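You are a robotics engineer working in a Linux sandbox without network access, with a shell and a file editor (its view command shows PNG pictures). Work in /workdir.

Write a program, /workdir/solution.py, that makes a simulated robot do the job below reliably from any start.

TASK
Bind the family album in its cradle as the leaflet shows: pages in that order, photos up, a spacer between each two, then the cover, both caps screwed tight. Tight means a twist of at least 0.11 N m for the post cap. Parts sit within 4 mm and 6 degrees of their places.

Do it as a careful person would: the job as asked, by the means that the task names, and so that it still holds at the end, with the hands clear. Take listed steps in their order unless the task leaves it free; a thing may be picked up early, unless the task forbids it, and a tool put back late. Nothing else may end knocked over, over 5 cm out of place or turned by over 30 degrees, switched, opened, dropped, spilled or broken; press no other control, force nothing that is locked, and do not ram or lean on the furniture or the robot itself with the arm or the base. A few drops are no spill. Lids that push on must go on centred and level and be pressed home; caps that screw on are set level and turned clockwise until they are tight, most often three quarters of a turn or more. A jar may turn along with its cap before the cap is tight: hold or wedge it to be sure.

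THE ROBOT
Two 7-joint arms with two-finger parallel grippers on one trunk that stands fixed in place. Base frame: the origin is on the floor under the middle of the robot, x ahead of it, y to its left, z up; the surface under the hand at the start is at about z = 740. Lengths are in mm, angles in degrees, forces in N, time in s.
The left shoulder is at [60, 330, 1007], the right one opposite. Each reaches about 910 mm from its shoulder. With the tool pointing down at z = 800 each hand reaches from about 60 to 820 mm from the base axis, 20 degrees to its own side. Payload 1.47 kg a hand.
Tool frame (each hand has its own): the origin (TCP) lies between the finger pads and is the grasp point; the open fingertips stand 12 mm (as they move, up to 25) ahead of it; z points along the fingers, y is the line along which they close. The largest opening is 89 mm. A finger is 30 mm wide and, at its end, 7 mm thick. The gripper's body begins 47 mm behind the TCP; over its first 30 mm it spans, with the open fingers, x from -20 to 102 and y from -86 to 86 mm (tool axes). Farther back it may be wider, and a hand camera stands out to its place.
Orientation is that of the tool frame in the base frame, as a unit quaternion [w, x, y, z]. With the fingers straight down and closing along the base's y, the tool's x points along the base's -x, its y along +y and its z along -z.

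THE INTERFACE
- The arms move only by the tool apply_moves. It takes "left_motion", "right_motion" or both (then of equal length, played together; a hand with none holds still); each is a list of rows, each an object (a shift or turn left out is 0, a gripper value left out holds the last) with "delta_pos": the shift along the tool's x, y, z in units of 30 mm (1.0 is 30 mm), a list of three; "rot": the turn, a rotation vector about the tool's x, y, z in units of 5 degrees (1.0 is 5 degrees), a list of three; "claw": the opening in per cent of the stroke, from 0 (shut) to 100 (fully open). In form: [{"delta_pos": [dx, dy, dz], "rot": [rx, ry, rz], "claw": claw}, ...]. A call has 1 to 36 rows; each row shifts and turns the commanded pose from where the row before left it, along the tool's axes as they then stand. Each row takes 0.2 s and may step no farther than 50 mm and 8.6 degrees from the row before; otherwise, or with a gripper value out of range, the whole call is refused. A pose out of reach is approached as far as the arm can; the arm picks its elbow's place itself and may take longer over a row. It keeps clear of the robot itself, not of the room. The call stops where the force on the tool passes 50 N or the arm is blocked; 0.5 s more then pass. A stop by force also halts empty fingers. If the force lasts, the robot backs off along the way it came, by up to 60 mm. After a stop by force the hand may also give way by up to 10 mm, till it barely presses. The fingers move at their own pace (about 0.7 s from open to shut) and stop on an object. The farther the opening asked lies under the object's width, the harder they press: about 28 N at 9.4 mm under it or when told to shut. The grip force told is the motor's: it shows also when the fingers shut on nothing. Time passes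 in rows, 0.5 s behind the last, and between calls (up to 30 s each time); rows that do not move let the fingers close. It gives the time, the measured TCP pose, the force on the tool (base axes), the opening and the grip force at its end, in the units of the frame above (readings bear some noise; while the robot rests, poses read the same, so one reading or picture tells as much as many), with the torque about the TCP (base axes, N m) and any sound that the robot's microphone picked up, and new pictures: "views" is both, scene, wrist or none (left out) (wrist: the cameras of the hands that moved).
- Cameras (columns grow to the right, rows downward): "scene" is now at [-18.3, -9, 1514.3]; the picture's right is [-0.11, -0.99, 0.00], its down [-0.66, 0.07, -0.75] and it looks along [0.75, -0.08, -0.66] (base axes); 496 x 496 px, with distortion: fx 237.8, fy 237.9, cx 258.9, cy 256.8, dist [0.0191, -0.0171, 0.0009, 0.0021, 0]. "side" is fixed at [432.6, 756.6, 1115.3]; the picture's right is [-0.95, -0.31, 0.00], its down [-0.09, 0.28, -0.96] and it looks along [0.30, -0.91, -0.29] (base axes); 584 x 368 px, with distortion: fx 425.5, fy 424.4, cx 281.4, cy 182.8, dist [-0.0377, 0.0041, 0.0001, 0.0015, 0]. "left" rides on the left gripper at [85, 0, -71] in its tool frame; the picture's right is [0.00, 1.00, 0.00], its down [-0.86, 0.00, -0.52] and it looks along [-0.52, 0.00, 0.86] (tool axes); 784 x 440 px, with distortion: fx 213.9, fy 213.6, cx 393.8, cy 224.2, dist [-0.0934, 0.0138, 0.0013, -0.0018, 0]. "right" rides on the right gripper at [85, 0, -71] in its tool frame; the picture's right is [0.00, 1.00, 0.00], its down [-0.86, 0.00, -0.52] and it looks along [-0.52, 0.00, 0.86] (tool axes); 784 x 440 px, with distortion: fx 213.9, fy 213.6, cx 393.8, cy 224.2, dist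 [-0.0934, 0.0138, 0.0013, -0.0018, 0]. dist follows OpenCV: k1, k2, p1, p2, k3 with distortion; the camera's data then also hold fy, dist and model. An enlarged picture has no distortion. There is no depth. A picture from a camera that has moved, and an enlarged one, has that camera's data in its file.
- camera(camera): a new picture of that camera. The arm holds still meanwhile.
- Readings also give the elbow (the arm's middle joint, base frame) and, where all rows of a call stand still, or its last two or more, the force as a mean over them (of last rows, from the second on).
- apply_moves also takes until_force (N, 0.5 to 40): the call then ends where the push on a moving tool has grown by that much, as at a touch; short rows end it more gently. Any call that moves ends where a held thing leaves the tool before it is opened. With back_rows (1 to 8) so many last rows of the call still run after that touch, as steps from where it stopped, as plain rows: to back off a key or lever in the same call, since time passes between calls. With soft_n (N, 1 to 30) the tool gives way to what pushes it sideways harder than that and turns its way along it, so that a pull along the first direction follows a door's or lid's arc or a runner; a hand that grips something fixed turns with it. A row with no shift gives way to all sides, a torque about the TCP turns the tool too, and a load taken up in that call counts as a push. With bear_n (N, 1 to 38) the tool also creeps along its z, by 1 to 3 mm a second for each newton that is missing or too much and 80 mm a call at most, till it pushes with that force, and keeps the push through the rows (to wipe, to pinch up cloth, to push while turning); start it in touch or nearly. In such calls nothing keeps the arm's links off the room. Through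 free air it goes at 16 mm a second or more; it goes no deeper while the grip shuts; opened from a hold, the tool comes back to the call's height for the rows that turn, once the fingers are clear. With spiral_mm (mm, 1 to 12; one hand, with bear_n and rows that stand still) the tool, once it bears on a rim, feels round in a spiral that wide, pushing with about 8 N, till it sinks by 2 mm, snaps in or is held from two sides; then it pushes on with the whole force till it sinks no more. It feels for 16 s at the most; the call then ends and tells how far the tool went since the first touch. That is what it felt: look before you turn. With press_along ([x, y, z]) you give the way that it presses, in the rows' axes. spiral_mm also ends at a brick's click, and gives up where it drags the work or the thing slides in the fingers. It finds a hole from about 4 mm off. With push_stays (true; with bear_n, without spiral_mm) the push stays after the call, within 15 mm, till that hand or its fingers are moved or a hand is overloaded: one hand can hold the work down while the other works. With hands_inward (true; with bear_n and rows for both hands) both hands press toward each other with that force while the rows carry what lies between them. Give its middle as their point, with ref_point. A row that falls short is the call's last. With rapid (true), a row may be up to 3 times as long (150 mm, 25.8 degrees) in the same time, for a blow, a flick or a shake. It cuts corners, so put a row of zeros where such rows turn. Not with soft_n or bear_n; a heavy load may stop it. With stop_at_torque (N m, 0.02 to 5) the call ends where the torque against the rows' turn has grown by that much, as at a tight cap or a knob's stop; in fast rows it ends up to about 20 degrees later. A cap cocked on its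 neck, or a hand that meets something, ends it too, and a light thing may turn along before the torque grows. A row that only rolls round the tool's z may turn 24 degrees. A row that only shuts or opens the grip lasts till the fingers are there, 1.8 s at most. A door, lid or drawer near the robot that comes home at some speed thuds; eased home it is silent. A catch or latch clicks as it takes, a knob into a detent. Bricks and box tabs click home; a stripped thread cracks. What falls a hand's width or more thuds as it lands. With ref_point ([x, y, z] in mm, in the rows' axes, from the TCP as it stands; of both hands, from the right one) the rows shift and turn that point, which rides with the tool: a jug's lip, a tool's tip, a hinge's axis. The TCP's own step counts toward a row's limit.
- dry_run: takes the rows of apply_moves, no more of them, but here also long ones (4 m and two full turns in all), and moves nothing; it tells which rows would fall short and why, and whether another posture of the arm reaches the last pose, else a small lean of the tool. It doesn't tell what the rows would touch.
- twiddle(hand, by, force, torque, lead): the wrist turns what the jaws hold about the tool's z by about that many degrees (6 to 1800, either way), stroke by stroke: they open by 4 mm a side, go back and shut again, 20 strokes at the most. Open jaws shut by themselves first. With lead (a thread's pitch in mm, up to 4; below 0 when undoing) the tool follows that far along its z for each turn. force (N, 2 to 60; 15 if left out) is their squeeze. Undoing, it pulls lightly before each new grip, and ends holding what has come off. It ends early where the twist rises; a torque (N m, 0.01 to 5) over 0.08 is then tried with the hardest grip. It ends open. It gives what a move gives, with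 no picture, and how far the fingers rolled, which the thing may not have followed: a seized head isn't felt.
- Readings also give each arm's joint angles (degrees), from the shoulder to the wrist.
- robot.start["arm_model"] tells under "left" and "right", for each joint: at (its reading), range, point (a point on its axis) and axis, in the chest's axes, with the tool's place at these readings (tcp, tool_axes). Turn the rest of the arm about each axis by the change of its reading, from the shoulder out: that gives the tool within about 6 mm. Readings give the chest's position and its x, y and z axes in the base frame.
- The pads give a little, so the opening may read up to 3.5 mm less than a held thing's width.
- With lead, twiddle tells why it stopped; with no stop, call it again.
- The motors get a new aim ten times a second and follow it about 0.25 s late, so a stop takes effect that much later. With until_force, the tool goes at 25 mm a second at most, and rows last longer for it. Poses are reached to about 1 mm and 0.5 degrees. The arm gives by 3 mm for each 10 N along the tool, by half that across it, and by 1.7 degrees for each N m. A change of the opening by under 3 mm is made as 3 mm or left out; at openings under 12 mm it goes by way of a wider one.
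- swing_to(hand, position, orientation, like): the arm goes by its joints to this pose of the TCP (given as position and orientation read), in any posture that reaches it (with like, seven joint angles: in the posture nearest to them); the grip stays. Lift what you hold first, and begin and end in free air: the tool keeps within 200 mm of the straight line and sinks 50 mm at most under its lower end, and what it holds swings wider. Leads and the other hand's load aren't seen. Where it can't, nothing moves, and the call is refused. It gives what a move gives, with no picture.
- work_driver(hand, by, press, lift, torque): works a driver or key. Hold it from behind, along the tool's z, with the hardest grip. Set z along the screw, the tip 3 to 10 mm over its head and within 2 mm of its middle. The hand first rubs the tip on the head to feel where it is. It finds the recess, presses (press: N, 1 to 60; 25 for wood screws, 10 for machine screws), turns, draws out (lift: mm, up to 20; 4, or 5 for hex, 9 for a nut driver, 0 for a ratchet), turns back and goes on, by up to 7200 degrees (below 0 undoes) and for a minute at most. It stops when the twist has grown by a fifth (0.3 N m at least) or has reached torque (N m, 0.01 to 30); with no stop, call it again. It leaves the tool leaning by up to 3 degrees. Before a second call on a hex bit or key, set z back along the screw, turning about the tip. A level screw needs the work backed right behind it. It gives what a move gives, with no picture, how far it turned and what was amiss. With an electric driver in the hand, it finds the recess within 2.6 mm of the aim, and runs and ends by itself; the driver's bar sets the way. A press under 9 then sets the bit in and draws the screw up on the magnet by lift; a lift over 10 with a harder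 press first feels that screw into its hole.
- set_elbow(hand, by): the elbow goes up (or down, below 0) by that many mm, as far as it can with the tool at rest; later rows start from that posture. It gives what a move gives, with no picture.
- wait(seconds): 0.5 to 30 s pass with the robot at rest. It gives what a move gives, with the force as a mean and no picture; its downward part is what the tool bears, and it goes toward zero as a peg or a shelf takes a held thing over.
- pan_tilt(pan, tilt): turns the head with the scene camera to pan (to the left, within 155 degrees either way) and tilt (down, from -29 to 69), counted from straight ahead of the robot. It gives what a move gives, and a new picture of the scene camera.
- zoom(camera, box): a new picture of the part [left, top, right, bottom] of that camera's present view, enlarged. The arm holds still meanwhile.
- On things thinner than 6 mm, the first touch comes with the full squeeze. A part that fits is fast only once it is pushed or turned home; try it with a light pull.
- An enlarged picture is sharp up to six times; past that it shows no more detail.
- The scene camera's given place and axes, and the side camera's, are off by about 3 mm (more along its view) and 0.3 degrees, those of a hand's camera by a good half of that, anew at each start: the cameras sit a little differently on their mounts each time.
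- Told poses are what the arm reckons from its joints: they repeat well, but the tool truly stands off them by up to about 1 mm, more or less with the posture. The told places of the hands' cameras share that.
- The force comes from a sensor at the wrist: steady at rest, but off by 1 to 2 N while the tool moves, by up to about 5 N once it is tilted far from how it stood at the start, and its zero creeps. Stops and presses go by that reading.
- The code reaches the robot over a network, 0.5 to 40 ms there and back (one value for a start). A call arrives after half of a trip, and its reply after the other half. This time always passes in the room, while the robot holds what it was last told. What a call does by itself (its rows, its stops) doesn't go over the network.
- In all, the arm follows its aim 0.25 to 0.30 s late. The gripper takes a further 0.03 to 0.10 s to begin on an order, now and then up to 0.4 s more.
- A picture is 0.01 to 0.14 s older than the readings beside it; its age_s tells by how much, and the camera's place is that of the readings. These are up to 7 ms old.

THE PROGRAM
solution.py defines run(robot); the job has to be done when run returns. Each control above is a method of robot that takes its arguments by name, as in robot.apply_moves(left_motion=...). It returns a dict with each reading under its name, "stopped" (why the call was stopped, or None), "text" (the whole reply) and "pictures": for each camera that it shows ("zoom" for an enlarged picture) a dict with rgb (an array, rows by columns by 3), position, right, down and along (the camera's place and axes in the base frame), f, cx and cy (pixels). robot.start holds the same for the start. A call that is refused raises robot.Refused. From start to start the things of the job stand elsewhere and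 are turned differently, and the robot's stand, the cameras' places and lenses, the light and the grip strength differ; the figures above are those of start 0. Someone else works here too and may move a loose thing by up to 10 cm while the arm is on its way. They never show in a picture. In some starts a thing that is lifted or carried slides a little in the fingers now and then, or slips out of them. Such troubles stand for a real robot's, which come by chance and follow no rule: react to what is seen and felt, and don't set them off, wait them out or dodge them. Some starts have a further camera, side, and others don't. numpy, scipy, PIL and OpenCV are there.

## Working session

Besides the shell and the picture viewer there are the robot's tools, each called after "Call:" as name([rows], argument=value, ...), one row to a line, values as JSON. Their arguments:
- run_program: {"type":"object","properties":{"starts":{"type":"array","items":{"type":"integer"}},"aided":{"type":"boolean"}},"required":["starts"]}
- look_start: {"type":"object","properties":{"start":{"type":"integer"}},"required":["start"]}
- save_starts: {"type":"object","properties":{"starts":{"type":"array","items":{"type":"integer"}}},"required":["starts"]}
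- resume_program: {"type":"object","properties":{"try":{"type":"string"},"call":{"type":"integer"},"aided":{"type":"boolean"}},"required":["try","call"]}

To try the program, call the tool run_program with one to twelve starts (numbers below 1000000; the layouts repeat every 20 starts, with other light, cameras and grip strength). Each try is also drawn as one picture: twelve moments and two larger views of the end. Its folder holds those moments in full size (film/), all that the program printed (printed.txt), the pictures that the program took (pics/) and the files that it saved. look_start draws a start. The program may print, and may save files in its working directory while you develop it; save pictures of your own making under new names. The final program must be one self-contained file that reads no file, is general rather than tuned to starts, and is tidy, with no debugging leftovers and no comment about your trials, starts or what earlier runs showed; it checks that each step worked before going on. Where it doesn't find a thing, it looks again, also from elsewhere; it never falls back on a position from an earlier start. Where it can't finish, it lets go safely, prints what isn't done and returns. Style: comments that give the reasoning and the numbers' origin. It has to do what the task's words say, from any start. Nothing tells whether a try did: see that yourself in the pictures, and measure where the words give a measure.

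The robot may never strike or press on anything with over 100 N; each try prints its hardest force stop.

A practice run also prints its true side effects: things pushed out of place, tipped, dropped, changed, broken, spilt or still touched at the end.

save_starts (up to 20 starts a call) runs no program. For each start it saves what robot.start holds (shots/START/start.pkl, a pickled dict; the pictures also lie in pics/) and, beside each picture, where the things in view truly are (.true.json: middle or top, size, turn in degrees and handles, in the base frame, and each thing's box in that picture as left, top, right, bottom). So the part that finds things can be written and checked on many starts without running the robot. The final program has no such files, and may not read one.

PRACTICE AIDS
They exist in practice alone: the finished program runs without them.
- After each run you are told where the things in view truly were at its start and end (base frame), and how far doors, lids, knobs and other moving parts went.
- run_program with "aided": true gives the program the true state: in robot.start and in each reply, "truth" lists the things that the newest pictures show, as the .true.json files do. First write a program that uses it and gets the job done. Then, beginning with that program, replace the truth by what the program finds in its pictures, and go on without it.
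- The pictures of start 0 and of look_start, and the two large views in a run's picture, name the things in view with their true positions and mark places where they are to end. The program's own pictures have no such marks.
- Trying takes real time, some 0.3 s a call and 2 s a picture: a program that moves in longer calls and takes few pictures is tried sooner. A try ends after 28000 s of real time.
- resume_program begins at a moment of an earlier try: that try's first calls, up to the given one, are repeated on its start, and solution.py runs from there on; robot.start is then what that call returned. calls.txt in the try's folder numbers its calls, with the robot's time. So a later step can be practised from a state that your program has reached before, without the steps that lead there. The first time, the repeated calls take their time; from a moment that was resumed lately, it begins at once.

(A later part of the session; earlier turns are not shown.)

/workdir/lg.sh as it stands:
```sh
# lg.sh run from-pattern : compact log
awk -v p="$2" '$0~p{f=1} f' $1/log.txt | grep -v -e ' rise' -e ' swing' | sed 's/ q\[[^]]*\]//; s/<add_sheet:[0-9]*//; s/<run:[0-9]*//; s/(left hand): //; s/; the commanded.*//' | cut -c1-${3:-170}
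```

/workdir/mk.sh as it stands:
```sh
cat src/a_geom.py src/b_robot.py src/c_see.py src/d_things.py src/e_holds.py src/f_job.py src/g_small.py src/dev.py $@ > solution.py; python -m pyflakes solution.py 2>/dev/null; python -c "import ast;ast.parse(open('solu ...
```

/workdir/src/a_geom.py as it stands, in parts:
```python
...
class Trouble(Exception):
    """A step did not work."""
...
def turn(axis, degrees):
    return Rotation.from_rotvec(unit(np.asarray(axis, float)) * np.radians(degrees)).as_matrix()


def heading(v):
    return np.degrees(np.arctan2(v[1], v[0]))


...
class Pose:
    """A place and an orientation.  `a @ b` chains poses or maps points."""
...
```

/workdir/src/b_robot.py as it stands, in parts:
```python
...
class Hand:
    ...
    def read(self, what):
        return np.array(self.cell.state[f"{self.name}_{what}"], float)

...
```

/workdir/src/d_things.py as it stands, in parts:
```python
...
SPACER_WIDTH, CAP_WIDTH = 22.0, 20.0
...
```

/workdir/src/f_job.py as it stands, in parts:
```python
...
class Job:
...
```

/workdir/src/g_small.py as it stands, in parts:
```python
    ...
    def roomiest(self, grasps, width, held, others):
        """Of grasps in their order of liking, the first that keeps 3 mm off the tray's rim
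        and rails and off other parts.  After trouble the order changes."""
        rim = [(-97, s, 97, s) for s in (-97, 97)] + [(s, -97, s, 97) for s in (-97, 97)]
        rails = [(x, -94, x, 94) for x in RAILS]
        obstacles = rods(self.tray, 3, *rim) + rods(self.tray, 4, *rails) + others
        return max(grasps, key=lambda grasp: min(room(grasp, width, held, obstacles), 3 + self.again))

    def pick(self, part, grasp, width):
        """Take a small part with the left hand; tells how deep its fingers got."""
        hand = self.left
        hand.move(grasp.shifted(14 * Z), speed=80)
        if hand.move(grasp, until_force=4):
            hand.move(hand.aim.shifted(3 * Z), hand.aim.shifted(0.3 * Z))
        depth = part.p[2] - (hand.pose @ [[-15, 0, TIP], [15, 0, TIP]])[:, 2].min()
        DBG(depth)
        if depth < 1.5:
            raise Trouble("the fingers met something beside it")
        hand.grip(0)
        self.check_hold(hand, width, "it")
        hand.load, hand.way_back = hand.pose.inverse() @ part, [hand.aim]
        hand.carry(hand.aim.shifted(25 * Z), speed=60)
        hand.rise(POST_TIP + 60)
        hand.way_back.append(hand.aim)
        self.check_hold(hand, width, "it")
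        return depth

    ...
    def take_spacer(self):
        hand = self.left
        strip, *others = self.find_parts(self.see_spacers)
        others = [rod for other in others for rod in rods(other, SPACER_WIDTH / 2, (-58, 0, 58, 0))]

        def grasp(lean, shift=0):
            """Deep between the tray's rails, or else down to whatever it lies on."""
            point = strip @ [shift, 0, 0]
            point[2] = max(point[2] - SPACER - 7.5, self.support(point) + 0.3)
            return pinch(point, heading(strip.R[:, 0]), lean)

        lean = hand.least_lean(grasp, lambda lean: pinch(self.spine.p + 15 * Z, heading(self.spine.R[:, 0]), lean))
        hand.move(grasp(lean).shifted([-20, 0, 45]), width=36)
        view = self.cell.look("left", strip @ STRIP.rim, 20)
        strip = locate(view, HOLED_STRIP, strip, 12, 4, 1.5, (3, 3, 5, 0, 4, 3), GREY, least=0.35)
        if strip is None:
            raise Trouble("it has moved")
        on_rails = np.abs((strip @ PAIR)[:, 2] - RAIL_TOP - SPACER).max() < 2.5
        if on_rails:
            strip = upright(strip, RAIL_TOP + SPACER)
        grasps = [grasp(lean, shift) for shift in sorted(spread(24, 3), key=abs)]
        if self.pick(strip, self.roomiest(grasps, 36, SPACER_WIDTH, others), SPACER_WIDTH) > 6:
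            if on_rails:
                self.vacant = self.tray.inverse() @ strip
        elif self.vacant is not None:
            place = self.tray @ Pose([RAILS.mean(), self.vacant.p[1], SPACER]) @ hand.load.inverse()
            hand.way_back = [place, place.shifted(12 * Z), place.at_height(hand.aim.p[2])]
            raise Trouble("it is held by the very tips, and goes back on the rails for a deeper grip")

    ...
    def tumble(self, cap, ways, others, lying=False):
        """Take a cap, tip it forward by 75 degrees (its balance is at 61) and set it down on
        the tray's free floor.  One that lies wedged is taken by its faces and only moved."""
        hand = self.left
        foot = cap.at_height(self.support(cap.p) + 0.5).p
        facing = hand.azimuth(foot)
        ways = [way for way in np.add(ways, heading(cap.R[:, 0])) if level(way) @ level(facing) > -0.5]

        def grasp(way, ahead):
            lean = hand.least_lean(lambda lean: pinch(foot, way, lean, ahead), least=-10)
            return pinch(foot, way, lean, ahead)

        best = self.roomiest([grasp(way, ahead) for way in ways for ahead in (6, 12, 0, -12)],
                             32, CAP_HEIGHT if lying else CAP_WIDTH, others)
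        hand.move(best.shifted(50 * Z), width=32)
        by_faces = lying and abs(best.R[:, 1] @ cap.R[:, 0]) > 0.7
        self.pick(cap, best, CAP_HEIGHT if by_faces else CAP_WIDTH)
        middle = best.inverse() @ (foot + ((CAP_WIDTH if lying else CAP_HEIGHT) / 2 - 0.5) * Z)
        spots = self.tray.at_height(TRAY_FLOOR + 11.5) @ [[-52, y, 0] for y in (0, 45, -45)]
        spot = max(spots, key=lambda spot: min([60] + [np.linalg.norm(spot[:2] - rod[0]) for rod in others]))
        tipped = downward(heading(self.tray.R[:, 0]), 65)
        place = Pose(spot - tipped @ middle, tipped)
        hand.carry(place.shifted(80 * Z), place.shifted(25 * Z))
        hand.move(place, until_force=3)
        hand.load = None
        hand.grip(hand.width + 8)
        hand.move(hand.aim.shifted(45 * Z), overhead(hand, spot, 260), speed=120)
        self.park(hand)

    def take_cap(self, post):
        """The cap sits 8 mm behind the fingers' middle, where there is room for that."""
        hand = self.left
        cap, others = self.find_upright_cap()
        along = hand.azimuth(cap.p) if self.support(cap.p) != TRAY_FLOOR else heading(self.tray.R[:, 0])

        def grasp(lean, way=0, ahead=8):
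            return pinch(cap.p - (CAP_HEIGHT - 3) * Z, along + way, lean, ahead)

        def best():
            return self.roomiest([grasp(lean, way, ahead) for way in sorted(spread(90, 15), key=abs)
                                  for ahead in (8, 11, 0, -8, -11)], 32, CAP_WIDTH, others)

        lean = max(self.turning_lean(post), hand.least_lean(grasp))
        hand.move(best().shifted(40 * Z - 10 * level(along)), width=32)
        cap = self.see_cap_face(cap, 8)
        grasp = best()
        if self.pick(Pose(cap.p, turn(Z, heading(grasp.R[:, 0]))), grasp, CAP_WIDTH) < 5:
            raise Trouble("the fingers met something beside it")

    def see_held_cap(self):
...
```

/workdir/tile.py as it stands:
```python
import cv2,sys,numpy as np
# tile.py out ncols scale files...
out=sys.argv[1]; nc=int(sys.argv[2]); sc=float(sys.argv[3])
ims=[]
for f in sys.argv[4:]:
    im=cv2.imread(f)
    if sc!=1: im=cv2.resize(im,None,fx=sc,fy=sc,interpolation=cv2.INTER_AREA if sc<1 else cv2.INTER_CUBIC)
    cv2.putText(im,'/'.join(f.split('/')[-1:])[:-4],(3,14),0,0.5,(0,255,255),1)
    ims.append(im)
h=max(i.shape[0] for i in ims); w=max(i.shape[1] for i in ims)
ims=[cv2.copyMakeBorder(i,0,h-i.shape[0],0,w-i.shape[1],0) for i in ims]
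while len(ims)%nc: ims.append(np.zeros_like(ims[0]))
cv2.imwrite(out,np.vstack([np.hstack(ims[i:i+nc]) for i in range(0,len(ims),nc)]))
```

View /workdir/v/tum.png

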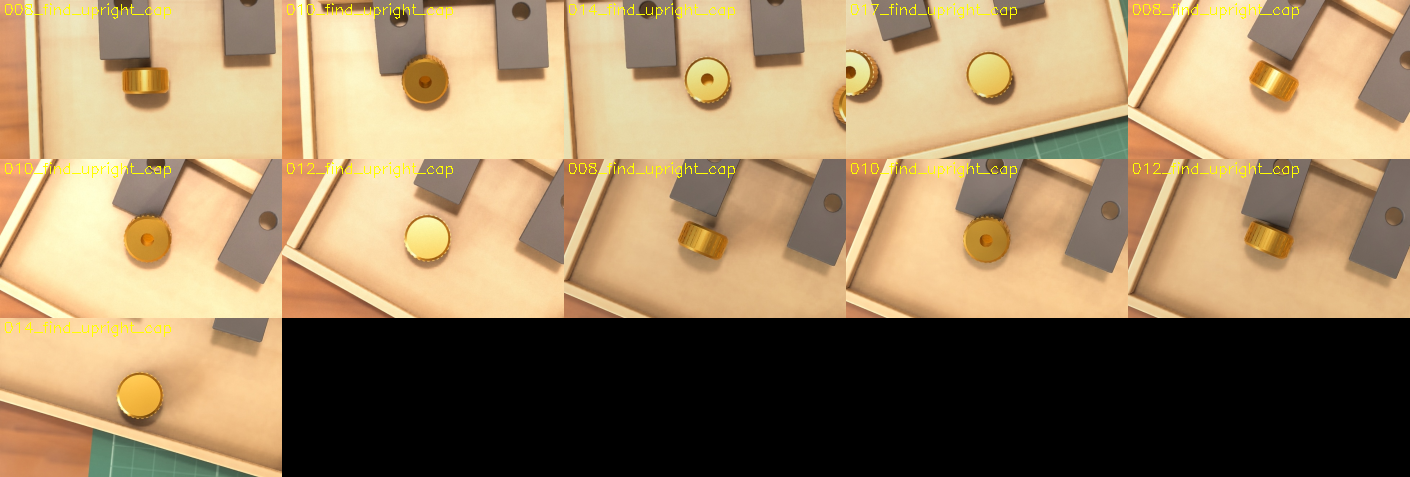

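```bash
cd /workdir && python - <<'EOF'
def sub(f,a,b,n=1):
    s=open('src/'+f).read(); assert s.count(a)>=1,(f,a); assert n==0 or s.count(a)==n,(f,a,s.count(a)); open('src/'+f,'w').write(s.replace(a,b))
G='g_small.py'
sub(G,'def pick(self, part, grasp, width):','def pick(self, part, grasp, width, least_depth):')
sub(G,'if depth < 1.5:','if depth < least_depth:')
sub(G,'''        if self.pick(strip, self.roomiest(grasps, 36, SPACER_WIDTH, others), SPACER_WIDTH) > 6:''','''        best = self.roomiest(grasps, 36, SPACER_WIDTH, others)
        if self.pick(strip, best, SPACER_WIDTH, 1.5) > 6:''')
sub(G,'CAP_HEIGHT if by_faces else CAP_WIDTH)','CAP_HEIGHT if by_faces else CAP_WIDTH, 6)')
sub(G,'''        if self.pick(Pose(cap.p, turn(Z, heading(grasp.R[:, 0]))), grasp, CAP_WIDTH) < 5:
            raise Trouble("the fingers met something beside it")
''','''        self.pick(Pose(cap.p, turn(Z, heading(grasp.R[:, 0]))), grasp, CAP_WIDTH, 5)
''')
EOF
cat > src/x7.py <<'EOF'

_fu=Job.find_upright_cap
def _fu2(self):
    if len(self.capped)==1 and not hasattr(self,'sab'):
        self.sab=1
        cap,others=_fu(self)
        self.tumble(Pose(cap.p,self.tray.R),[0],others)
    return _fu(self)
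Job.find_upright_cap=_fu2
EOF
sh mk.sh src/x7.py
```

```text
(no output)
```

Call:
run_program(starts=[16,17,19,3,18,101,102,104], aided=true)

```text
start 16: the program ran to its end; ended at 435 s after 293 calls; force stops 0; side effects: none; picture: runs/036_start16/film.png
truly, at the start (base frame, mm): album page middle [475.0, -338.0, 840.0], turned 22.0 degrees; spacer strip middle [577.0, 278.0, 756.0], turned -103.0 degrees; album page middle [553.0, -306.0, 840.0], turned 22.0 degrees; spacer strip middle [565.0, 225.0, 756.0], turned -103.0 degrees; album page middle [436.0, -354.0, 840.0], turned 22.0 degrees; spacer strip middle [552.0, 171.0, 756.0], turned -103.0 degrees; album page middle [515.0, -321.0, 840.0], turned 22.0 degrees; album cover middle [586.0, -292.0, 840.0], turned -158.0 degrees; post cap middle [485.0, 279.0, 750.0], turned 77.0 degrees; post cap middle [459.0, 227.0, 750.0], turned 143.0 degrees; album back middle [560.0, -30.0, 800.0], turned -90.0 degrees; binding cradle middle [560.0, -30.0, 765.0], turned -90.0 degrees; binding tray middle [543.0, 230.0, 747.0], turned -103.0 degrees; page rack middle [508.0, -324.0, 758.0], turned -68.0 degrees; checked napkin middle [709.0, -633.0, 760.0], its own corners [[637.0, -584.0, 741.0], [678.0, -693.0, 741.0], [677.0, -669.0, 778.0], [765.0, -512.0, 743.0]], 22% lying open; album leaflet middle [855.0, 57.0, 873.0], turned -107.0 degrees
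truly, at the end (base frame, mm): album page middle [560.0, -39.0, 790.0], turned -90.0 degrees; spacer strip middle [575.0, 277.0, 756.0], turned -103.0 degrees; album page middle [553.0, -306.0, 840.0], turned 22.0 degrees; spacer strip middle [564.0, 225.0, 756.0], turned -103.0 degrees; album page middle [436.0, -354.0, 840.0], turned 22.0 degrees; spacer strip middle [552.0, 171.0, 756.0], turned -103.0 degrees; album page middle [515.0, -321.0, 840.0], turned 22.0 degrees; album cover middle [586.0, -292.0, 840.0], turned 26.0 degrees; post cap middle [485.0, 279.0, 750.0], turned 77.0 degrees; post cap middle [459.0, 227.0, 750.0], turned 143.0 degrees; page rack middle [508.0, -324.0, 758.0], turned -68.0 degrees
spacer 1: it cannot be seen in the hand
spacer 1: it cannot be seen in the hand
spacer 1: it cannot be seen in the hand
spacer 1: it cannot be seen in the hand
spacer 1: it cannot be seen in the hand
spacer 1: it cannot be seen in the hand
spacer 1: it cannot be seen in the hand
spacer 1: it cannot be seen in the hand
Not done: spacer 1; page 2; spacer 2; page 3; spacer 3; page 4; the cover; squaring the album in its cradle; the far cap; the near cap; the last check of the album's place

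start 17: the program ran to its end; ended at 880 s after 554 calls; force stops 0; side effects: none; picture: runs/036_start17/film.png
truly, at the start (base frame, mm): album page middle [578.0, -229.0, 840.0], turned 18.0 degrees; spacer strip middle [677.0, 380.0, 756.0], turned -92.0 degrees; album page middle [658.0, -204.0, 840.0], turned 18.0 degrees; spacer strip middle [675.0, 325.0, 756.0], turned -92.0 degrees; album page middle [538.0, -242.0, 840.0], turned 18.0 degrees; spacer strip middle [673.0, 271.0, 756.0], turned -92.0 degrees; album page middle [620.0, -216.0, 840.0], turned 18.0 degrees; album cover middle [692.0, -193.0, 840.0], turned -163.0 degrees; post cap middle [586.0, 364.0, 750.0], turned 88.0 degrees; post cap middle [584.0, 294.0, 750.0], turned 88.0 degrees; page rack middle [613.0, -218.0, 758.0], turned -72.0 degrees; album back middle [660.0, 70.0, 800.0], turned -90.0 degrees; binding cradle middle [660.0, 70.0, 765.0], turned -90.0 degrees
truly, at the end (base frame, mm): album page middle [659.0, 70.0, 790.0], turned -90.0 degrees; spacer strip middle [660.0, 148.0, 801.0], turned -91.0 degrees; album page middle [660.0, 70.0, 795.0], turned -90.0 degrees; spacer strip middle [661.0, 148.0, 796.0], turned -90.0 degrees; album page middle [659.0, 70.0, 800.0], turned -91.0 degrees; spacer strip middle [660.0, 148.0, 791.0], turned -91.0 degrees; album page middle [660.0, 70.0, 804.0], turned -91.0 degrees; album cover middle [660.0, 70.0, 806.0], turned -91.0 degrees; post cap middle [700.0, 148.0, 813.0], turned 35.0 degrees; post cap middle [620.0, 148.0, 813.0], turned 13.0 degrees
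truly, parts that move: brown carton back bottom flap turns from 90 (shut) to 0 (open) degrees: 0 at the start, 0 to 0 on the way, 0 at the end
The album is bound.

start 19: the program ran to its end; ended at 158 s after 118 calls; force stops 0; side effects: none; picture: runs/036_start19/film.png
truly, at the start (base frame, mm): album page middle [561.0, -338.0, 840.0], turned 10.0 degrees; spacer strip middle [647.0, 280.0, 756.0], turned -96.0 degrees; album page middle [644.0, -323.0, 840.0], turned 10.0 degrees; spacer strip middle [641.0, 225.0, 756.0], turned -96.0 degrees; album page middle [520.0, -345.0, 840.0], turned 10.0 degrees; spacer strip middle [635.0, 171.0, 756.0], turned -96.0 degrees; album page middle [604.0, -330.0, 840.0], turned 10.0 degrees; album cover middle [679.0, -317.0, 840.0], turned -171.0 degrees; post cap middle [556.0, 270.0, 750.0], turned 84.0 degrees; post cap middle [548.0, 200.0, 750.0], turned 84.0 degrees; album back middle [610.0, -30.0, 800.0], turned -90.0 degrees; binding cradle middle [610.0, -30.0, 765.0], turned -90.0 degrees; page rack middle [597.0, -331.0, 758.0], turned -80.0 degrees
truly, at the end (base frame, mm): album page middle [495.0, -172.0, 770.0], turned 12.0 degrees; spacer strip middle [647.0, 280.0, 756.0], turned -96.0 degrees; album page middle [644.0, -323.0, 840.0], turned 10.0 degrees; spacer strip middle [641.0, 225.0, 756.0], turned -96.0 degrees; album page middle [520.0, -345.0, 840.0], turned 10.0 degrees; spacer strip middle [635.0, 171.0, 756.0], turned -96.0 degrees; album page middle [604.0, -330.0, 840.0], turned 10.0 degrees; album cover middle [679.0, -317.0, 840.0], turned 14.0 degrees; post cap middle [556.0, 270.0, 750.0], turned 84.0 degrees; post cap middle [548.0, 200.0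, 750.0], turned 84.0 degrees
page 1: the right hand did not get to [ 495.  -40. 1127.]: stopped in row 8 (right hand): the held thing left the tool; the commanded pose is now the measured one
page 1: it is not where it was seen
page 1: it is not where it was seen
page 1: it is not where it was seen
page 1: it is not where it was seen
page 1: it is not where it was seen
page 1: it is not where it was seen
page 1: it is not where it was seen
Not done: page 1; spacer 1; page 2; spacer 2; page 3; spacer 3; page 4; the cover; squaring the album in its cradle; the far cap; the near cap; the last check of the album's place

start 3: the program ran to its end; ended at 864 s after 535 calls; force stops 0; side effects: none; picture: runs/036_start3/film.png
truly, at the start (base frame, mm): album page middle [493.0, -163.0, 840.0], turned -10.0 degrees; spacer strip middle [572.0, 435.0, 756.0], turned -90.0 degrees; album page middle [576.0, -178.0, 840.0], turned -10.0 degrees; spacer strip middle [572.0, 380.0, 756.0], turned -90.0 degrees; album page middle [452.0, -156.0, 840.0], turned -10.0 degrees; spacer strip middle [572.0, 325.0, 756.0], turned -90.0 degrees; album page middle [536.0, -171.0, 840.0], turned -10.0 degrees; album cover middle [611.0, -184.0, 840.0], turned 169.0 degrees; post cap middle [482.0, 415.0, 750.0], turned 90.0 degrees; post cap middle [482.0, 345.0, 750.0], turned 90.0 degrees; album back middle [560.0, 120.0, 800.0], turned -90.0 degrees; page rack middle [529.0, -170.0, 758.0], turned -100.0 degrees; binding cradle middle [560.0, 120.0, 765.0], turned -90.0 degrees; binding tray middle [550.0, 380.0, 747.0], turned -90.0 degrees
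truly, at the end (base frame, mm): album page middle [559.0, 121.0, 790.0], turned -90.0 degrees; spacer strip middle [561.0, 200.0, 801.0], turned -90.0 degrees; album page middle [559.0, 121.0, 795.0], turned -91.0 degrees; spacer strip middle [561.0, 200.0, 796.0], turned -91.0 degrees; album page middle [559.0, 122.0, 800.0], turned -90.0 degrees; spacer strip middle [560.0, 199.0, 791.0], turned -90.0 degrees; album page middle [559.0, 122.0, 804.0], turned -90.0 degrees; album cover middle [560.0, 122.0, 806.0], turned -90.0 degrees; post cap middle [520.0, 200.0, 813.0], turned 39.0 degrees; post cap middle [600.0, 199.0, 813.0], turned 36.0 degrees; binding tray middle [550.0, 381.0, 747.0], turned -90.0 degrees
The album is bound.

start 18: the program ran to its end; ended at 837 s after 528 calls; force stops 0; side effects: none; picture: runs/036_start18/film.png
truly, at the start (base frame, mm): album page middle [510.0, -227.0, 840.0], turned 0.0 degrees; spacer strip middle [565.0, 381.0, 756.0], turned -92.0 degrees; album page middle [594.0, -227.0, 840.0], turned 0.0 degrees; spacer strip middle [563.0, 326.0, 756.0], turned -92.0 degrees; album page middle [468.0, -227.0, 840.0], turned 0.0 degrees; spacer strip middle [561.0, 271.0, 756.0], turned -92.0 degrees; album page middle [553.0, -227.0, 840.0], turned 0.0 degrees; album cover middle [629.0, -228.0, 840.0], turned 179.0 degrees; post cap middle [474.0, 364.0, 750.0], turned 88.0 degrees; post cap middle [472.0, 294.0, 750.0], turned 88.0 degrees; album back middle [560.0, 70.0, 800.0], turned -90.0 degrees; binding cradle middle [560.0, 70.0, 765.0], turned -90.0 degrees; binding tray middle [541.0, 327.0, 747.0], turned -92.0 degrees; page rack middle [546.0, -227.0, 758.0], turned -90.0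 degrees
truly, at the end (base frame, mm): album page middle [559.0, 71.0, 790.0], turned -90.0 degrees; spacer strip middle [560.0, 149.0, 791.0], turned -90.0 degrees; album page middle [559.0, 71.0, 795.0], turned -90.0 degrees; spacer strip middle [560.0, 150.0, 796.0], turned -90.0 degrees; album page middle [559.0, 72.0, 800.0], turned -90.0 degrees; spacer strip middle [560.0, 150.0, 801.0], turned -90.0 degrees; album page middle [559.0, 72.0, 804.0], turned -90.0 degrees; album cover middle [560.0, 72.0, 806.0], turned -90.0 degrees; post cap middle [519.0, 149.0, 813.0], turned 57.0 degrees; post cap middle [599.0, 149.0, 813.0], turned 50.0 degrees; binding tray middle [542.0, 321.0, 747.0], turned -91.0 degrees
The album is bound.

start 101: the program ran to its end; ended at 147 s after 113 calls; force stops 0; side effects: none; picture: runs/036_start101/film.png
truly, at the start (base frame, mm): album page middle [492.0, -317.0, 840.0], turned -5.0 degrees; spacer strip middle [559.0, 284.0, 756.0], turned -94.0 degrees; album page middle [576.0, -324.0, 840.0], turned -5.0 degrees; spacer strip middle [555.0, 229.0, 756.0], turned -94.0 degrees; album page middle [451.0, -313.0, 840.0], turned -5.0 degrees; spacer strip middle [551.0, 174.0, 756.0], turned -94.0 degrees; album page middle [536.0, -321.0, 840.0], turned -5.0 degrees; album cover middle [612.0, -327.0, 840.0], turned 174.0 degrees; post cap middle [468.0, 271.0, 750.0], turned 86.0 degrees; post cap middle [463.0, 201.0, 750.0], turned 86.0 degrees; album back middle [560.0, -30.0, 800.0], turned -90.0 degrees; binding cradle middle [560.0, -30.0, 765.0], turned -90.0 degrees; binding tray middle [533.0, 231.0, 747.0], turned -94.0 degrees; page rack middle [529.0, -320.0, 758.0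], turned -95.0 degrees; album leaflet middle [857.0, 75.0, 873.0], turned -84.0 degrees
truly, at the end (base frame, mm): album page middle [480.0, -326.0, 840.0], turned 175.0 degrees; spacer strip middle [559.0, 284.0, 756.0], turned -94.0 degrees; album page middle [578.0, -324.0, 840.0], turned -5.0 degrees; spacer strip middle [555.0, 229.0, 756.0], turned -94.0 degrees; album page middle [453.0, -314.0, 840.0], turned -5.0 degrees; spacer strip middle [551.0, 174.0, 756.0], turned -94.0 degrees; album page middle [536.0, -321.0, 840.0], turned -5.0 degrees; album cover middle [618.0, -327.0, 840.0], turned -5.0 degrees; post cap middle [468.0, 271.0, 750.0], turned 86.0 degrees; post cap middle [463.0, 201.0, 750.0], turned 86.0 degrees; page rack middle [531.0, -320.0, 758.0], turned -95.0 degrees
page 1: the right hand did not get to [ 493. -341.  977.]: stopped in row 5 (right hand): the held thing left the tool; the commanded pose is now the measured one
page 1: it is not where it was seen
page 1: the fingers met something beside it
page 1: it is not in the right hand
page 1: it is not where it was seen
page 1: it is not where it was seen
page 1: it is not where it was seen
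page 1: it is not where it was seen
Not done: page 1; spacer 1; page 2; spacer 2; page 3; spacer 3; page 4; the cover; squaring the album in its cradle; the far cap; the near cap; the last check of the album's place

start 102: the program ran to its end; ended at 856 s after 531 calls; force stops 0; side effects: none; picture: runs/036_start102/film.png
truly, at the start (base frame, mm): album page middle [430.0, -271.0, 840.0], turned -9.0 degrees; spacer strip middle [522.0, 335.0, 756.0], turned -90.0 degrees; album page middle [513.0, -285.0, 840.0], turned -9.0 degrees; spacer strip middle [522.0, 280.0, 756.0], turned -90.0 degrees; album page middle [389.0, -264.0, 840.0], turned -9.0 degrees; spacer strip middle [522.0, 225.0, 756.0], turned -90.0 degrees; album page middle [473.0, -278.0, 840.0], turned -9.0 degrees; album cover middle [548.0, -291.0, 840.0], turned 170.0 degrees; post cap middle [432.0, 315.0, 750.0], turned 90.0 degrees; post cap middle [432.0, 245.0, 750.0], turned 90.0 degrees; album back middle [510.0, 20.0, 800.0], turned -90.0 degrees; binding cradle middle [510.0, 20.0, 765.0], turned -90.0 degrees; page rack middle [466.0, -277.0, 758.0], turned -99.0 degrees; binding tray middle [500.0, 280.0, 747.0], turned -90.0 degrees
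truly, at the end (base frame, mm): album page middle [509.0, 19.0, 790.0], turned -91.0 degrees; spacer strip middle [512.0, 98.0, 801.0], turned -91.0 degrees; album page middle [509.0, 18.0, 795.0], turned -91.0 degrees; spacer strip middle [511.0, 97.0, 791.0], turned -91.0 degrees; album page middle [509.0, 20.0, 800.0], turned -91.0 degrees; spacer strip middle [511.0, 98.0, 796.0], turned -91.0 degrees; album page middle [509.0, 20.0, 804.0], turned -91.0 degrees; album cover middle [509.0, 20.0, 806.0], turned -91.0 degrees; post cap middle [471.0, 98.0, 813.0], turned 10.0 degrees; post cap middle [551.0, 97.0, 813.0], turned 33.0 degrees; page rack middle [466.0, -277.0, 758.0], turned -99.0 degrees; binding tray middle [500.0, 279.0, 747.0], turned -90.0 degrees
The album is bound.

start 104: the program ran to its end; ended at 1119 s after 685 calls; force stops 0; side effects: none; picture: runs/036_start104/film.png
truly, at the start (base frame, mm): album page middle [603.0, -221.0, 840.0], turned 8.0 degrees; spacer strip middle [699.0, 377.0, 756.0], turned -99.0 degrees; album page middle [686.0, -210.0, 840.0], turned 8.0 degrees; spacer strip middle [691.0, 323.0, 756.0], turned -99.0 degrees; album page middle [562.0, -227.0, 840.0], turned 8.0 degrees; spacer strip middle [682.0, 269.0, 756.0], turned -99.0 degrees; album page middle [646.0, -216.0, 840.0], turned 8.0 degrees; album cover middle [722.0, -205.0, 840.0], turned -173.0 degrees; post cap middle [607.0, 372.0, 750.0], turned 81.0 degrees; post cap middle [581.0, 314.0, 750.0], turned 28.0 degrees; album back middle [660.0, 70.0, 800.0], turned -90.0 degrees
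truly, at the end (base frame, mm): album page middle [660.0, 70.0, 790.0], turned -91.0 degrees; spacer strip middle [661.0, 148.0, 796.0], turned -91.0 degrees; album page middle [659.0, 69.0, 795.0], turned -90.0 degrees; spacer strip middle [661.0, 147.0, 791.0], turned -90.0 degrees; album page middle [660.0, 71.0, 800.0], turned -91.0 degrees; spacer strip middle [660.0, 149.0, 801.0], turned -91.0 degrees; album page middle [660.0, 71.0, 804.0], turned -91.0 degrees; album cover middle [660.0, 71.0, 806.0], turned -91.0 degrees; post cap middle [700.0, 147.0, 813.0], turned 69.0 degrees; post cap middle [620.0, 148.0, 813.0], turned 1.0 degrees
the near cap: the fingers met something beside it
the near cap: it does not get tight
The album is bound.
```

```bash
cd /workdir && sh lg.sh runs/036_start19 'draw_sheet' 200 | head -24; echo; sh lg.sh runs/036_start101 'draw_sheet' 200 | head -60; ls runs/036_start19/film runs/036_start101/*.jpg
```

```text
36 t61 r draw_sheet:969 p[537.9, -370.7, 1009.8] F[-0.3, 0.1, 0.7] T[0.0, -0.04, -0.01] w17.8 g0   
   #13 draw_sheet: 0.78 0.94 [ 569.98 -336.92  930.1 ] 5.14 [0.   0.24 0.3  0.22 0.26]
38 t63 r draw_sheet:985 p[575.9, -361.5, 966.4] F[-0.7, 0.4, 0.2] T[-0.04, -0.12, 0.0] w17.8 g0   
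39 t64 r draw_sheet:986 p[573.1, -361.8, 931.8] F[-0.3, 0.2, 0.2] T[-0.02, -0.03, -0.01] w17.8 g0   
40 t65 r draw_sheet:988 p[565.6, -363.6, 932.5] F[-0.3, 0.0, 0.2] T[0.02, -0.03, 0.0] w7.0 g0   
41 t66 r draw_sheet:989 p[565.5, -363.6, 932.3] F[0.0, 0.0, 0.3] T[0.02, -0.05, 0.0] w1.9 g24   
42 t68 r carry:249<draw_sheet:996 p[566.5, -363.0, 977.8] F[-0.1, -0.1, -0.5] T[0.01, 0.0, 0.0] w1.9 g24   
43 t70 r carry:249<draw_sheet:997 p[572.6, -362.4, 1147.0] F[-0.3, 0.2, -0.1] T[-0.03, -0.05, -0.01] w1.9 g24   
44 t72 r carry:249<draw_sheet:998 p[446.5, -208.1, 1147.3] F[-0.4, -0.1, 0.1] T[0.02, -0.05, -0.01] w0.0 g21  stopped in row 8 (right hand): the held thing left the tool
   #13 attempt: TROUBLE page 1 the right hand did not get to [ 495.  -40. 1127.]: stopped in row 8 (right hand): the held thing left the tool
45 t74 r clear:765<attempt:751 p[446.5, -208.0, 1147.2] F[-0.5, 0.0, 0.0] T[0.01, -0.06, -0.01] w8.1 g0   
46 t75 r clear:766<attempt:751 p[448.6, -207.2, 1217.5] F[-0.5, 0.2, 0.3] T[-0.02, -0.07, -0.01] w8.1 g0   
50 t83 r draw_sheet:969 p[539.9, -368.3, 1009.6] F[-0.2, 0.1, 0.0] T[-0.01, -0.02, 0.0] w18.1 g0   
   #14 draw_sheet: 0.24 0.58 [ 579.14 -351.33  930.14] 4.32 [0.06 0.15 0.09 0.11 0.25]
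   #14 attempt: TROUBLE page 1 it is not where it was seen
52 t84 r clear:765<attempt:751 p[539.9, -367.2, 1010.2] F[-0.2, -0.1, 0.2] T[0.02, -0.01, -0.01] w25.9 g0   
53 t86 r clear:766<attempt:751 p[527.7, -370.3, 1079.4] F[-0.2, 0.3, -0.1] T[-0.04, -0.04, -0.01] w25.9 g0   
   #16 see_rack: [0.93, 0.86, 0.83, 0.81, 0.45]
   #18 see_rack: [0.93, 0.87, 0.85, 0.8, 0.52]
63 t96 r draw_sheet:969 p[598.2, -343.8, 1009.4] F[-0.6, -0.3, 0.5] T[0.06, -0.08, 0.0] w18.1 g0   
   #19 draw_sheet: 0.30 0.86 [ 645.83 -322.39  929.74] 4.21 [0.   0.01 0.12 0.36 0.26]
   #19 attempt: TROUBLE page 1 it is not where it was seen
65 t97 r clear:765<attempt:751 p[597.5, -342.8, 1008.4] F[-0.3, 0.1, -0.1] T[-0.01, -0.05, -0.01] w25.9 g0   
66 t98 r clear:766<attempt:751 p[582.9, -346.5, 1077.8] F[-0.3, 0.2, 0.3] T[-0.02, -0.03, -0.01] w25.9 g0   

36 t57 r draw_sheet:969 p[470.1, -338.7, 1009.4] F[0.1, 0.0, 0.1] T[0.01, 0.01, 0.01] w17.7 g0   
   #13 draw_sheet: 0.82 1.00 [ 502.35 -316.87  930.14] 5.14 [0.   0.21 0.31 0.3  0.2 ]
38 t59 r draw_sheet:985 p[502.5, -342.8, 967.0] F[0.0, -0.2, 0.3] T[0.01, -0.01, 0.01] w17.7 g0   
39 t61 r draw_sheet:986 p[498.5, -342.1, 932.5] F[0.1, -0.1, 0.2] T[0.03, 0.01, 0.01] w17.7 g0   
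40 t62 r draw_sheet:988 p[491.3, -341.2, 933.2] F[0.1, 0.0, 0.0] T[0.02, 0.0, 0.02] w7.5 g0   
41 t63 r draw_sheet:989 p[491.2, -341.2, 933.0] F[-0.1, 0.0, 0.0] T[0.02, 0.01, 0.02] w2.0 g25   
42 t66 r carry:249<draw_sheet:996 p[493.8, -341.3, 980.2] F[0.0, -0.1, 1.3] T[-0.02, -0.01, 0.01] w0.0 g23  stopped in row 5 (right hand): the held thing left the tool
   #13 attempt: TROUBLE page 1 the right hand did not get to [ 493. -341.  977.]: stopped in row 5 (right hand): the held thing left the tool
43 t67 r clear:765<attempt:751 p[494.1, -341.3, 980.6] F[0.3, -0.2, 2.5] T[0.01, 0.0, 0.01] w8.2 g0   
44 t68 r clear:766<attempt:751 p[495.7, -341.1, 1049.4] F[0.2, 0.2, 0.0] T[-0.03, 0.02, 0.02] w8.2 g0   
48 t75 r draw_sheet:969 p[466.1, -338.8, 1010.6] F[0.0, 0.0, 0.7] T[0.0, 0.01, 0.01] w18.0 g0   
   #14 draw_sheet: 0.40 0.67 [ 505.06 -319.98  930.3 ] 4.04 [0.15 0.36 0.37 0.33 0.03]
   #14 attempt: TROUBLE page 1 it is not where it was seen
50 t76 r clear:765<attempt:751 p[465.9, -338.9, 1009.8] F[-0.2, -0.1, 0.3] T[0.02, -0.02, 0.02] w25.8 g0   
51 t77 r clear:766<attempt:751 p[454.1, -337.7, 1079.0] F[0.1, -0.1, 0.2] T[0.01, 0.01, 0.02] w25.8 g0   
   #16 see_rack: [0.87, 0.86, 0.81, 0.65, 0.59]
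58 t85 r draw_sheet:969 p[530.1, -354.8, 1008.9] F[0.2, 0.2, 0.6] T[-0.02, 0.05, 0.01] w18.0 g0   
   #17 draw_sheet: 0.71 0.72 [ 552.03 -321.4   929.45] 6.41 [0.   0.22 0.31 0.   0.28]
60 t87 r draw_sheet:985 p[553.5, -346.5, 966.1] F[0.2, 0.1, 0.3] T[0.0, 0.01, 0.02] w18.0 g0   
61 t88 r draw_sheet:986 p[550.6, -346.9, 954.0] F[-1.5, 0.2, 0.2] T[-0.03, 0.06, -0.01] w18.4 g1  stopped in row 1 (right hand): the force on the tool changed by as much as was asked
   #17 attempt: TROUBLE page 1 the fingers met something beside it
62 t90 r clear:765<attempt:751 p[551.9, -346.6, 954.4] F[0.2, 0.2, 0.7] T[0.0, 0.01, 0.0] w26.5 g0   
63 t91 r clear:766<attempt:751 p[554.0, -346.8, 1024.1] F[0.1, -0.1, -0.1] T[0.03, 0.02, 0.01] w26.5 g0   
67 t97 r draw_sheet:969 p[515.7, -343.3, 1010.9] F[0.2, 0.2, 0.6] T[-0.03, 0.03, 0.01] w18.4 g0   
   #18 draw_sheet: 0.67 0.81 [ 544.96 -334.35  929.51] 6.22 [0.   0.22 0.31 0.   0.28]
69 t99 r draw_sheet:985 p[546.3, -359.0, 966.0] F[0.1, 0.0, 0.6] T[0.01, -0.01, 0.01] w18.4 g0   
70 t101 r draw_sheet:986 p[541.7, -359.1, 931.9] F[-1.1, 0.0, 1.8] T[0.03, 0.04, 0.04] w18.4 g0   
71 t102 r draw_sheet:988 p[530.2, -358.4, 933.7] F[-1.1, 0.0, 3.5] T[0.04, 0.3, 0.11] w9.2 g17   
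72 t103 r draw_sheet:989 p[529.9, -358.3, 933.6] F[-1.3, 0.1, 3.2] T[0.03, 0.31, 0.13] w8.8 g17   
   #18 attempt: TROUBLE page 1 it is not in the right hand
73 t104 r clear:765<attempt:751 p[530.7, -358.4, 932.8] F[-0.4, -0.1, 0.4] T[0.0, 0.03, 0.03] w17.3 g0   
74 t105 r clear:766<attempt:751 p[532.8, -358.3, 1002.9] F[0.0, -0.1, 0.1] T[0.02, 0.0, 0.02] w16.7 g0   
78 t112 r draw_sheet:969 p[508.4, -356.0, 1011.2] F[0.1, 0.1, 0.9] T[-0.01, 0.02, 0.02] w16.7 g0   
   #19 draw_sheet: 0.31 0.42 [ 536.25 -337.54  930.09] 4.88 [0.26 0.42 0.11 0.26 0.42]
   #19 attempt: TROUBLE page 1 it is not where it was seen
80 t113 r clear:765<attempt:751 p[508.2, -356.2, 1010.6] F[0.0, -0.1, 0.3] T[0.02, 0.01, 0.01] w24.8 g0   
81 t114 r clear:766<attempt:751 p[497.8, -355.8, 1079.5] F[0.1, -0.1, 0.2] T[0.02, 0.02, 0.01] w24.8 g0   
   #21 see_rack: [0.94, 0.89, 0.86, 0.86, 0.47]
88 t122 r draw_sheet:969 p[510.3, -341.9, 1008.5] F[-0.1, 0.0, 0.8] T[0.0, -0.01, 0.02] w18.0 g0   
   #22 draw_sheet: 0.31 0.47 [ 536.43 -336.68  929.36] 6.77 [0.03 0.41 0.09 0.1  0.37]
   #22 attempt: TROUBLE page 1 it is not where it was seen
90 t123 r clear:765<attempt:751 p[510.1, -341.9, 1008.1] F[-0.2, -0.1, 0.3] T[0.02, -0.01, 0.02] w25.8 g0   
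91 t125 r clear:766<attempt:751 p[495.2, -340.8, 1077.3] F[0.0, 0.2, 0.1] T[-0.02, 0.0, 0.01] w25.8 g0   
   #24 see_rack: [0.94, 0.89, 0.86, 0.86, 0.47]
98 t132 r draw_sheet:969 p[510.9, -341.8, 1008.4] F[0.2, 0.2, 0.6] T[-0.03, 0.04, 0.02] w18.0 g0   
   #25 draw_sheet: 0.29 0.53 [ 536.45 -336.67  929.4 ] 6.80 [0.03 0.44 0.1  0.11 0.38]
   #25 attempt: TROUBLE page 1 it is not where it was seen
100 t133 r clear:765<attempt:751 p[510.5, -341.8, 1008.4] F[0.1, -0.1, 0.3] T[0.01, 0.02, 0.02] w25.8 g0   
101 t135 r clear:766<attempt:751 p[495.3, -340.6, 1077.0] F[0.1, 0.1, 0.0] T[-0.02, 0.02, 0.02] w25.8 g0   
   #27 see_rack: [0.94, 0.89, 0.86, 0.86, 0.47]
108 t142 r draw_sheet:969 p[510.7, -341.1, 1008.8] F[0.1, -0.1, 0.8] T[0.02, 0.01, 0.02] w18.0 g0   
   #28 draw_sheet: 0.31 0.44 [ 536.48 -336.69  929.5 ] 6.74 [0.02 0.4  0.09 0.1  0.38]
   #28 attempt: TROUBLE page 1 it is not where it was seen
110 t143 r clear:765<attempt:751 p[510.4, -341.2, 1008.4] F[-0.1, -0.1, 0.3] T[0.01, -0.01, 0.02] w25.8 g0   
111 t145 r clear:766<attempt:751 p[495.2, -340.4, 1076.7] F[-0.1, -0.1, 0.2] T[0.03, -0.02, 0.04] w25.8 g0   
runs/036_start101/001_overviews.jpg
runs/036_start101/002_see_leaflet.jpg
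runs/036_start101/003_overviews.jpg
runs/036_start101/004_overviews.jpg
runs/036_start101/005_calibrate.jpg
runs/036_start101/006_calibrate.jpg
runs/036_start101/007_calibrate.jpg
runs/036_start101/008_calibrate.jpg
runs/036_start101/009_calibrate.jpg
runs/036_start101/010_calibrate.jpg
runs/036_start101/011_overviews.jpg
runs/036_start101/012_see_rack.jpg
runs/036_start101/013_draw_sheet.jpg
runs/036_start101/014_draw_sheet.jpg
runs/036_start101/015_overviews.jpg
runs/036_start101/016_see_rack.jpg
runs/036_start101/017_draw_sheet.jpg
runs/036_start101/018_draw_sheet.jpg
runs/036_start101/019_draw_sheet.jpg
runs/036_start101/020_overviews.jpg
runs/036_start101/021_see_rack.jpg
runs/036_start101/022_draw_sheet.jpg
runs/036_start101/023_overviews.jpg
runs/036_start101/024_see_rack.jpg
runs/036_start101/025_draw_sheet.jpg
runs/036_start101/026_overviews.jpg
runs/036_start101/027_see_rack.jpg
runs/036_start101/028_draw_sheet.jpg

runs/036_start19/film:
00_0s.png
01_11s.png
02_19s.png
03_39s.png
04_55s.png
05_73s.png
06_84s.png
07_97s.png
08_114s.png
09_132s.png
10_144s.png
11_158s.png
```

View /workdir/runs/036_start19/film.png

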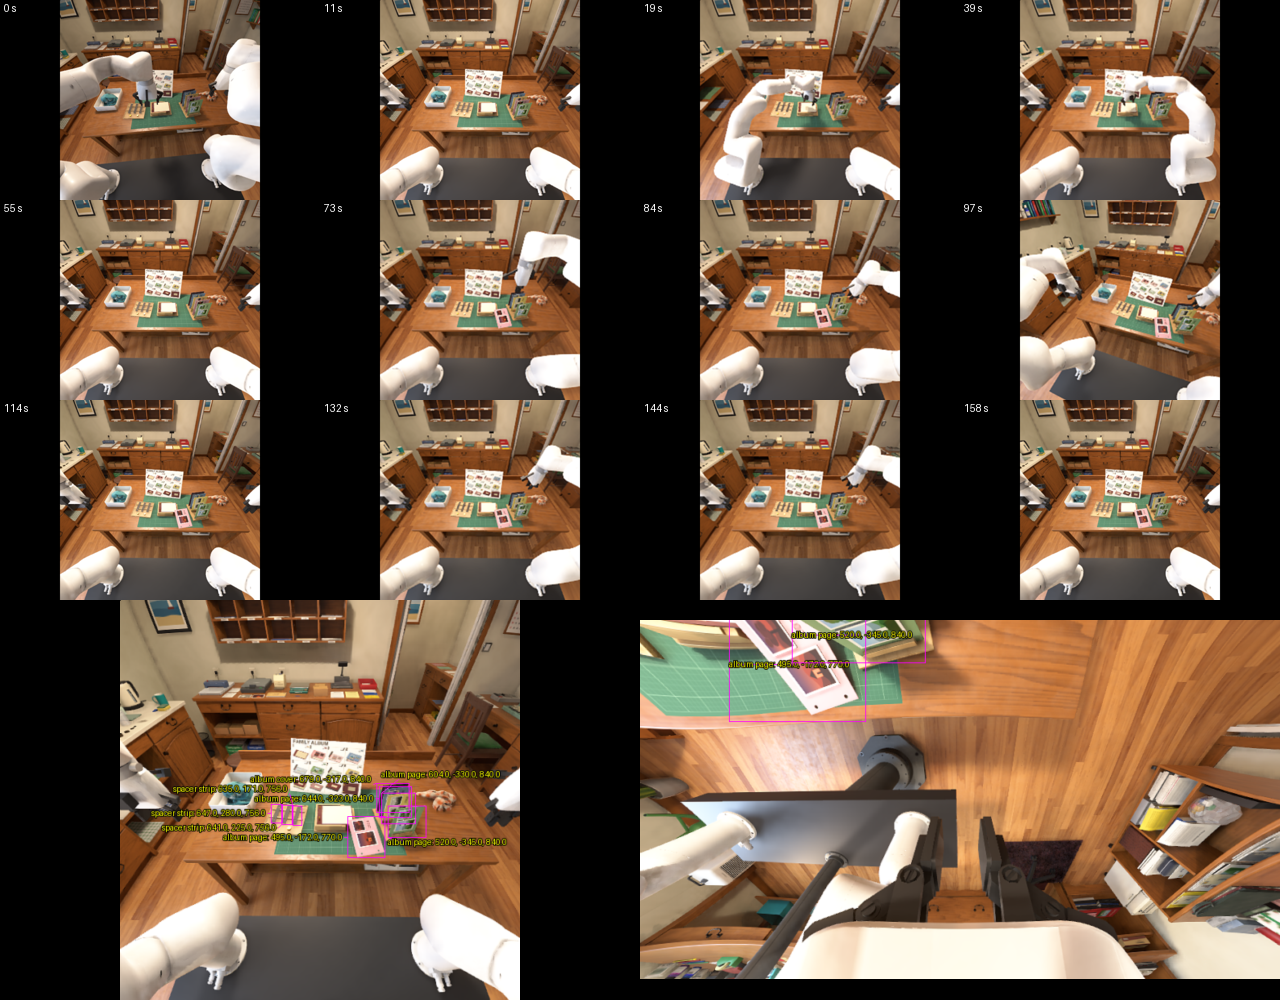

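```bash
cd /workdir && python tile.py v/a.png 3 0.55 runs/036_start101/01[234678]*.jpg $(ls runs/036_start16/*see_held_spacer.jpg | head -3); sh lg.sh runs/036_start16 'see_spacers' 200 | head -24
```

```text
   #21 see_spacers: 0.55 0.91 p[577.35 278.44 756.63] r[  0.    0.  -13.2] 0.89
   #21 see_spacers: 0.52 0.95 p[564.22 224.39 757.94] r[  0.    0.  -13.3] 0.83
   #21 see_spacers: 0.51 0.95 p[551.76 171.05 757.98] r[  0.    0.  -13.2] 0.83
   #21 see_spacers: 0.43 0.77 p[603.69 272.51 755.29] r[  0.    0.  -13.1] 0.24
   #21 see_spacers: 0.40 0.73 p[557.46 283.23 755.85] r[  0.    0.  -13.2] 0.09
   #21 see_spacers: 0.36 0.77 p[584.28 219.76 757.2 ] r[  0.    0.  -13.2] 0.06
   #21 locate: find_parts 0.55 0.78 p[541.81 229.02 755.  ] r[  0.    0.  -12.8] moved p[-6.77 -7.55  0.  ] r[ 0.   0.  -0.8]
77 t126 l take_spacer:1201<add_spacer:1238 p[557.6, 278.6, 814.1] F[0.5, 0.2, -0.1] T[-0.05, 0.07, -0.01] w36.4 g0   
   #22 locate: take_spacer 0.44 1.00 p[576.85 277.85 758.87] r[ -0.1  -1.1 -13.3] moved p[-0.35 -0.68  2.23] r[-0.  -1.1 -0.1]
79 t127 l pick:1163<take_spacer:1211 p[576.8, 278.4, 785.2] F[0.9, 0.3, -0.1] T[-0.04, 0.12, -0.01] w36.4 g0   
80 t128 l pick:1164<take_spacer:1211 p[577.3, 278.0, 771.0] F[0.6, 0.5, -0.1] T[-0.06, 0.08, 0.0] w36.4 g0   
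   #22 pick: 11.03
81 t129 l pick:1170<take_spacer:1211 p[577.4, 278.1, 771.2] F[0.5, 0.3, 0.2] T[-0.03, 0.06, 0.0] w21.6 g28   
82 t130 l carry:249<pick:1173 p[576.5, 278.3, 796.1] F[0.3, 0.4, -0.4] T[-0.06, 0.06, -0.01] w21.6 g28   
84 t133 l carry:249<add_spacer:1240 p[499.9, 64.7, 861.2] F[0.1, 0.3, -0.1] T[-0.04, 0.03, -0.01] w21.6 g28   
   #23 find_posts: 0.62 1.00 p[558.29  38.15 814.32] r[0.  0.  1.1]
   #24 locate: see_held_spacer 0.25 0.91 p[498.09  64.49 848.05] r[-0.1 -0.3  0.4] moved p[-1.36  0.19  0.05] r[-0.  -0.2  0. ]
   #24 attempt: TROUBLE spacer 1 it cannot be seen in the hand
88 t138 l put_back:256<clear:762 p[577.0, 278.4, 796.7] F[0.6, 0.3, -0.2] T[-0.04, 0.09, -0.01] w21.6 g28   
89 t140 l put_back:257<clear:762 p[576.8, 278.3, 771.7] F[0.3, 0.2, -0.1] T[-0.02, 0.05, -0.01] w21.6 g27   
90 t141 l clear:765<attempt:751 p[576.6, 278.3, 771.7] F[0.3, 0.1, -0.1] T[-0.02, 0.04, -0.01] w29.5 g0   
91 t142 l clear:766<attempt:751 p[576.7, 277.9, 841.6] F[0.7, 0.5, 0.3] T[-0.07, 0.11, -0.01] w29.5 g0   
95 t151 r view_album:874<find_parts:1135 p[527.9, -35.5, 923.4] F[0.5, 0.4, 0.6] T[-0.07, 0.08, 0.0] w88.4 g0   
   #25 locate: see_album 0.81 0.98 p[560.78 -36.77 790.  ] r[  0.    0.  -89.7] moved p[-3.05  1.11  0.  ] r[ 0.   0.  -0.7]
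```

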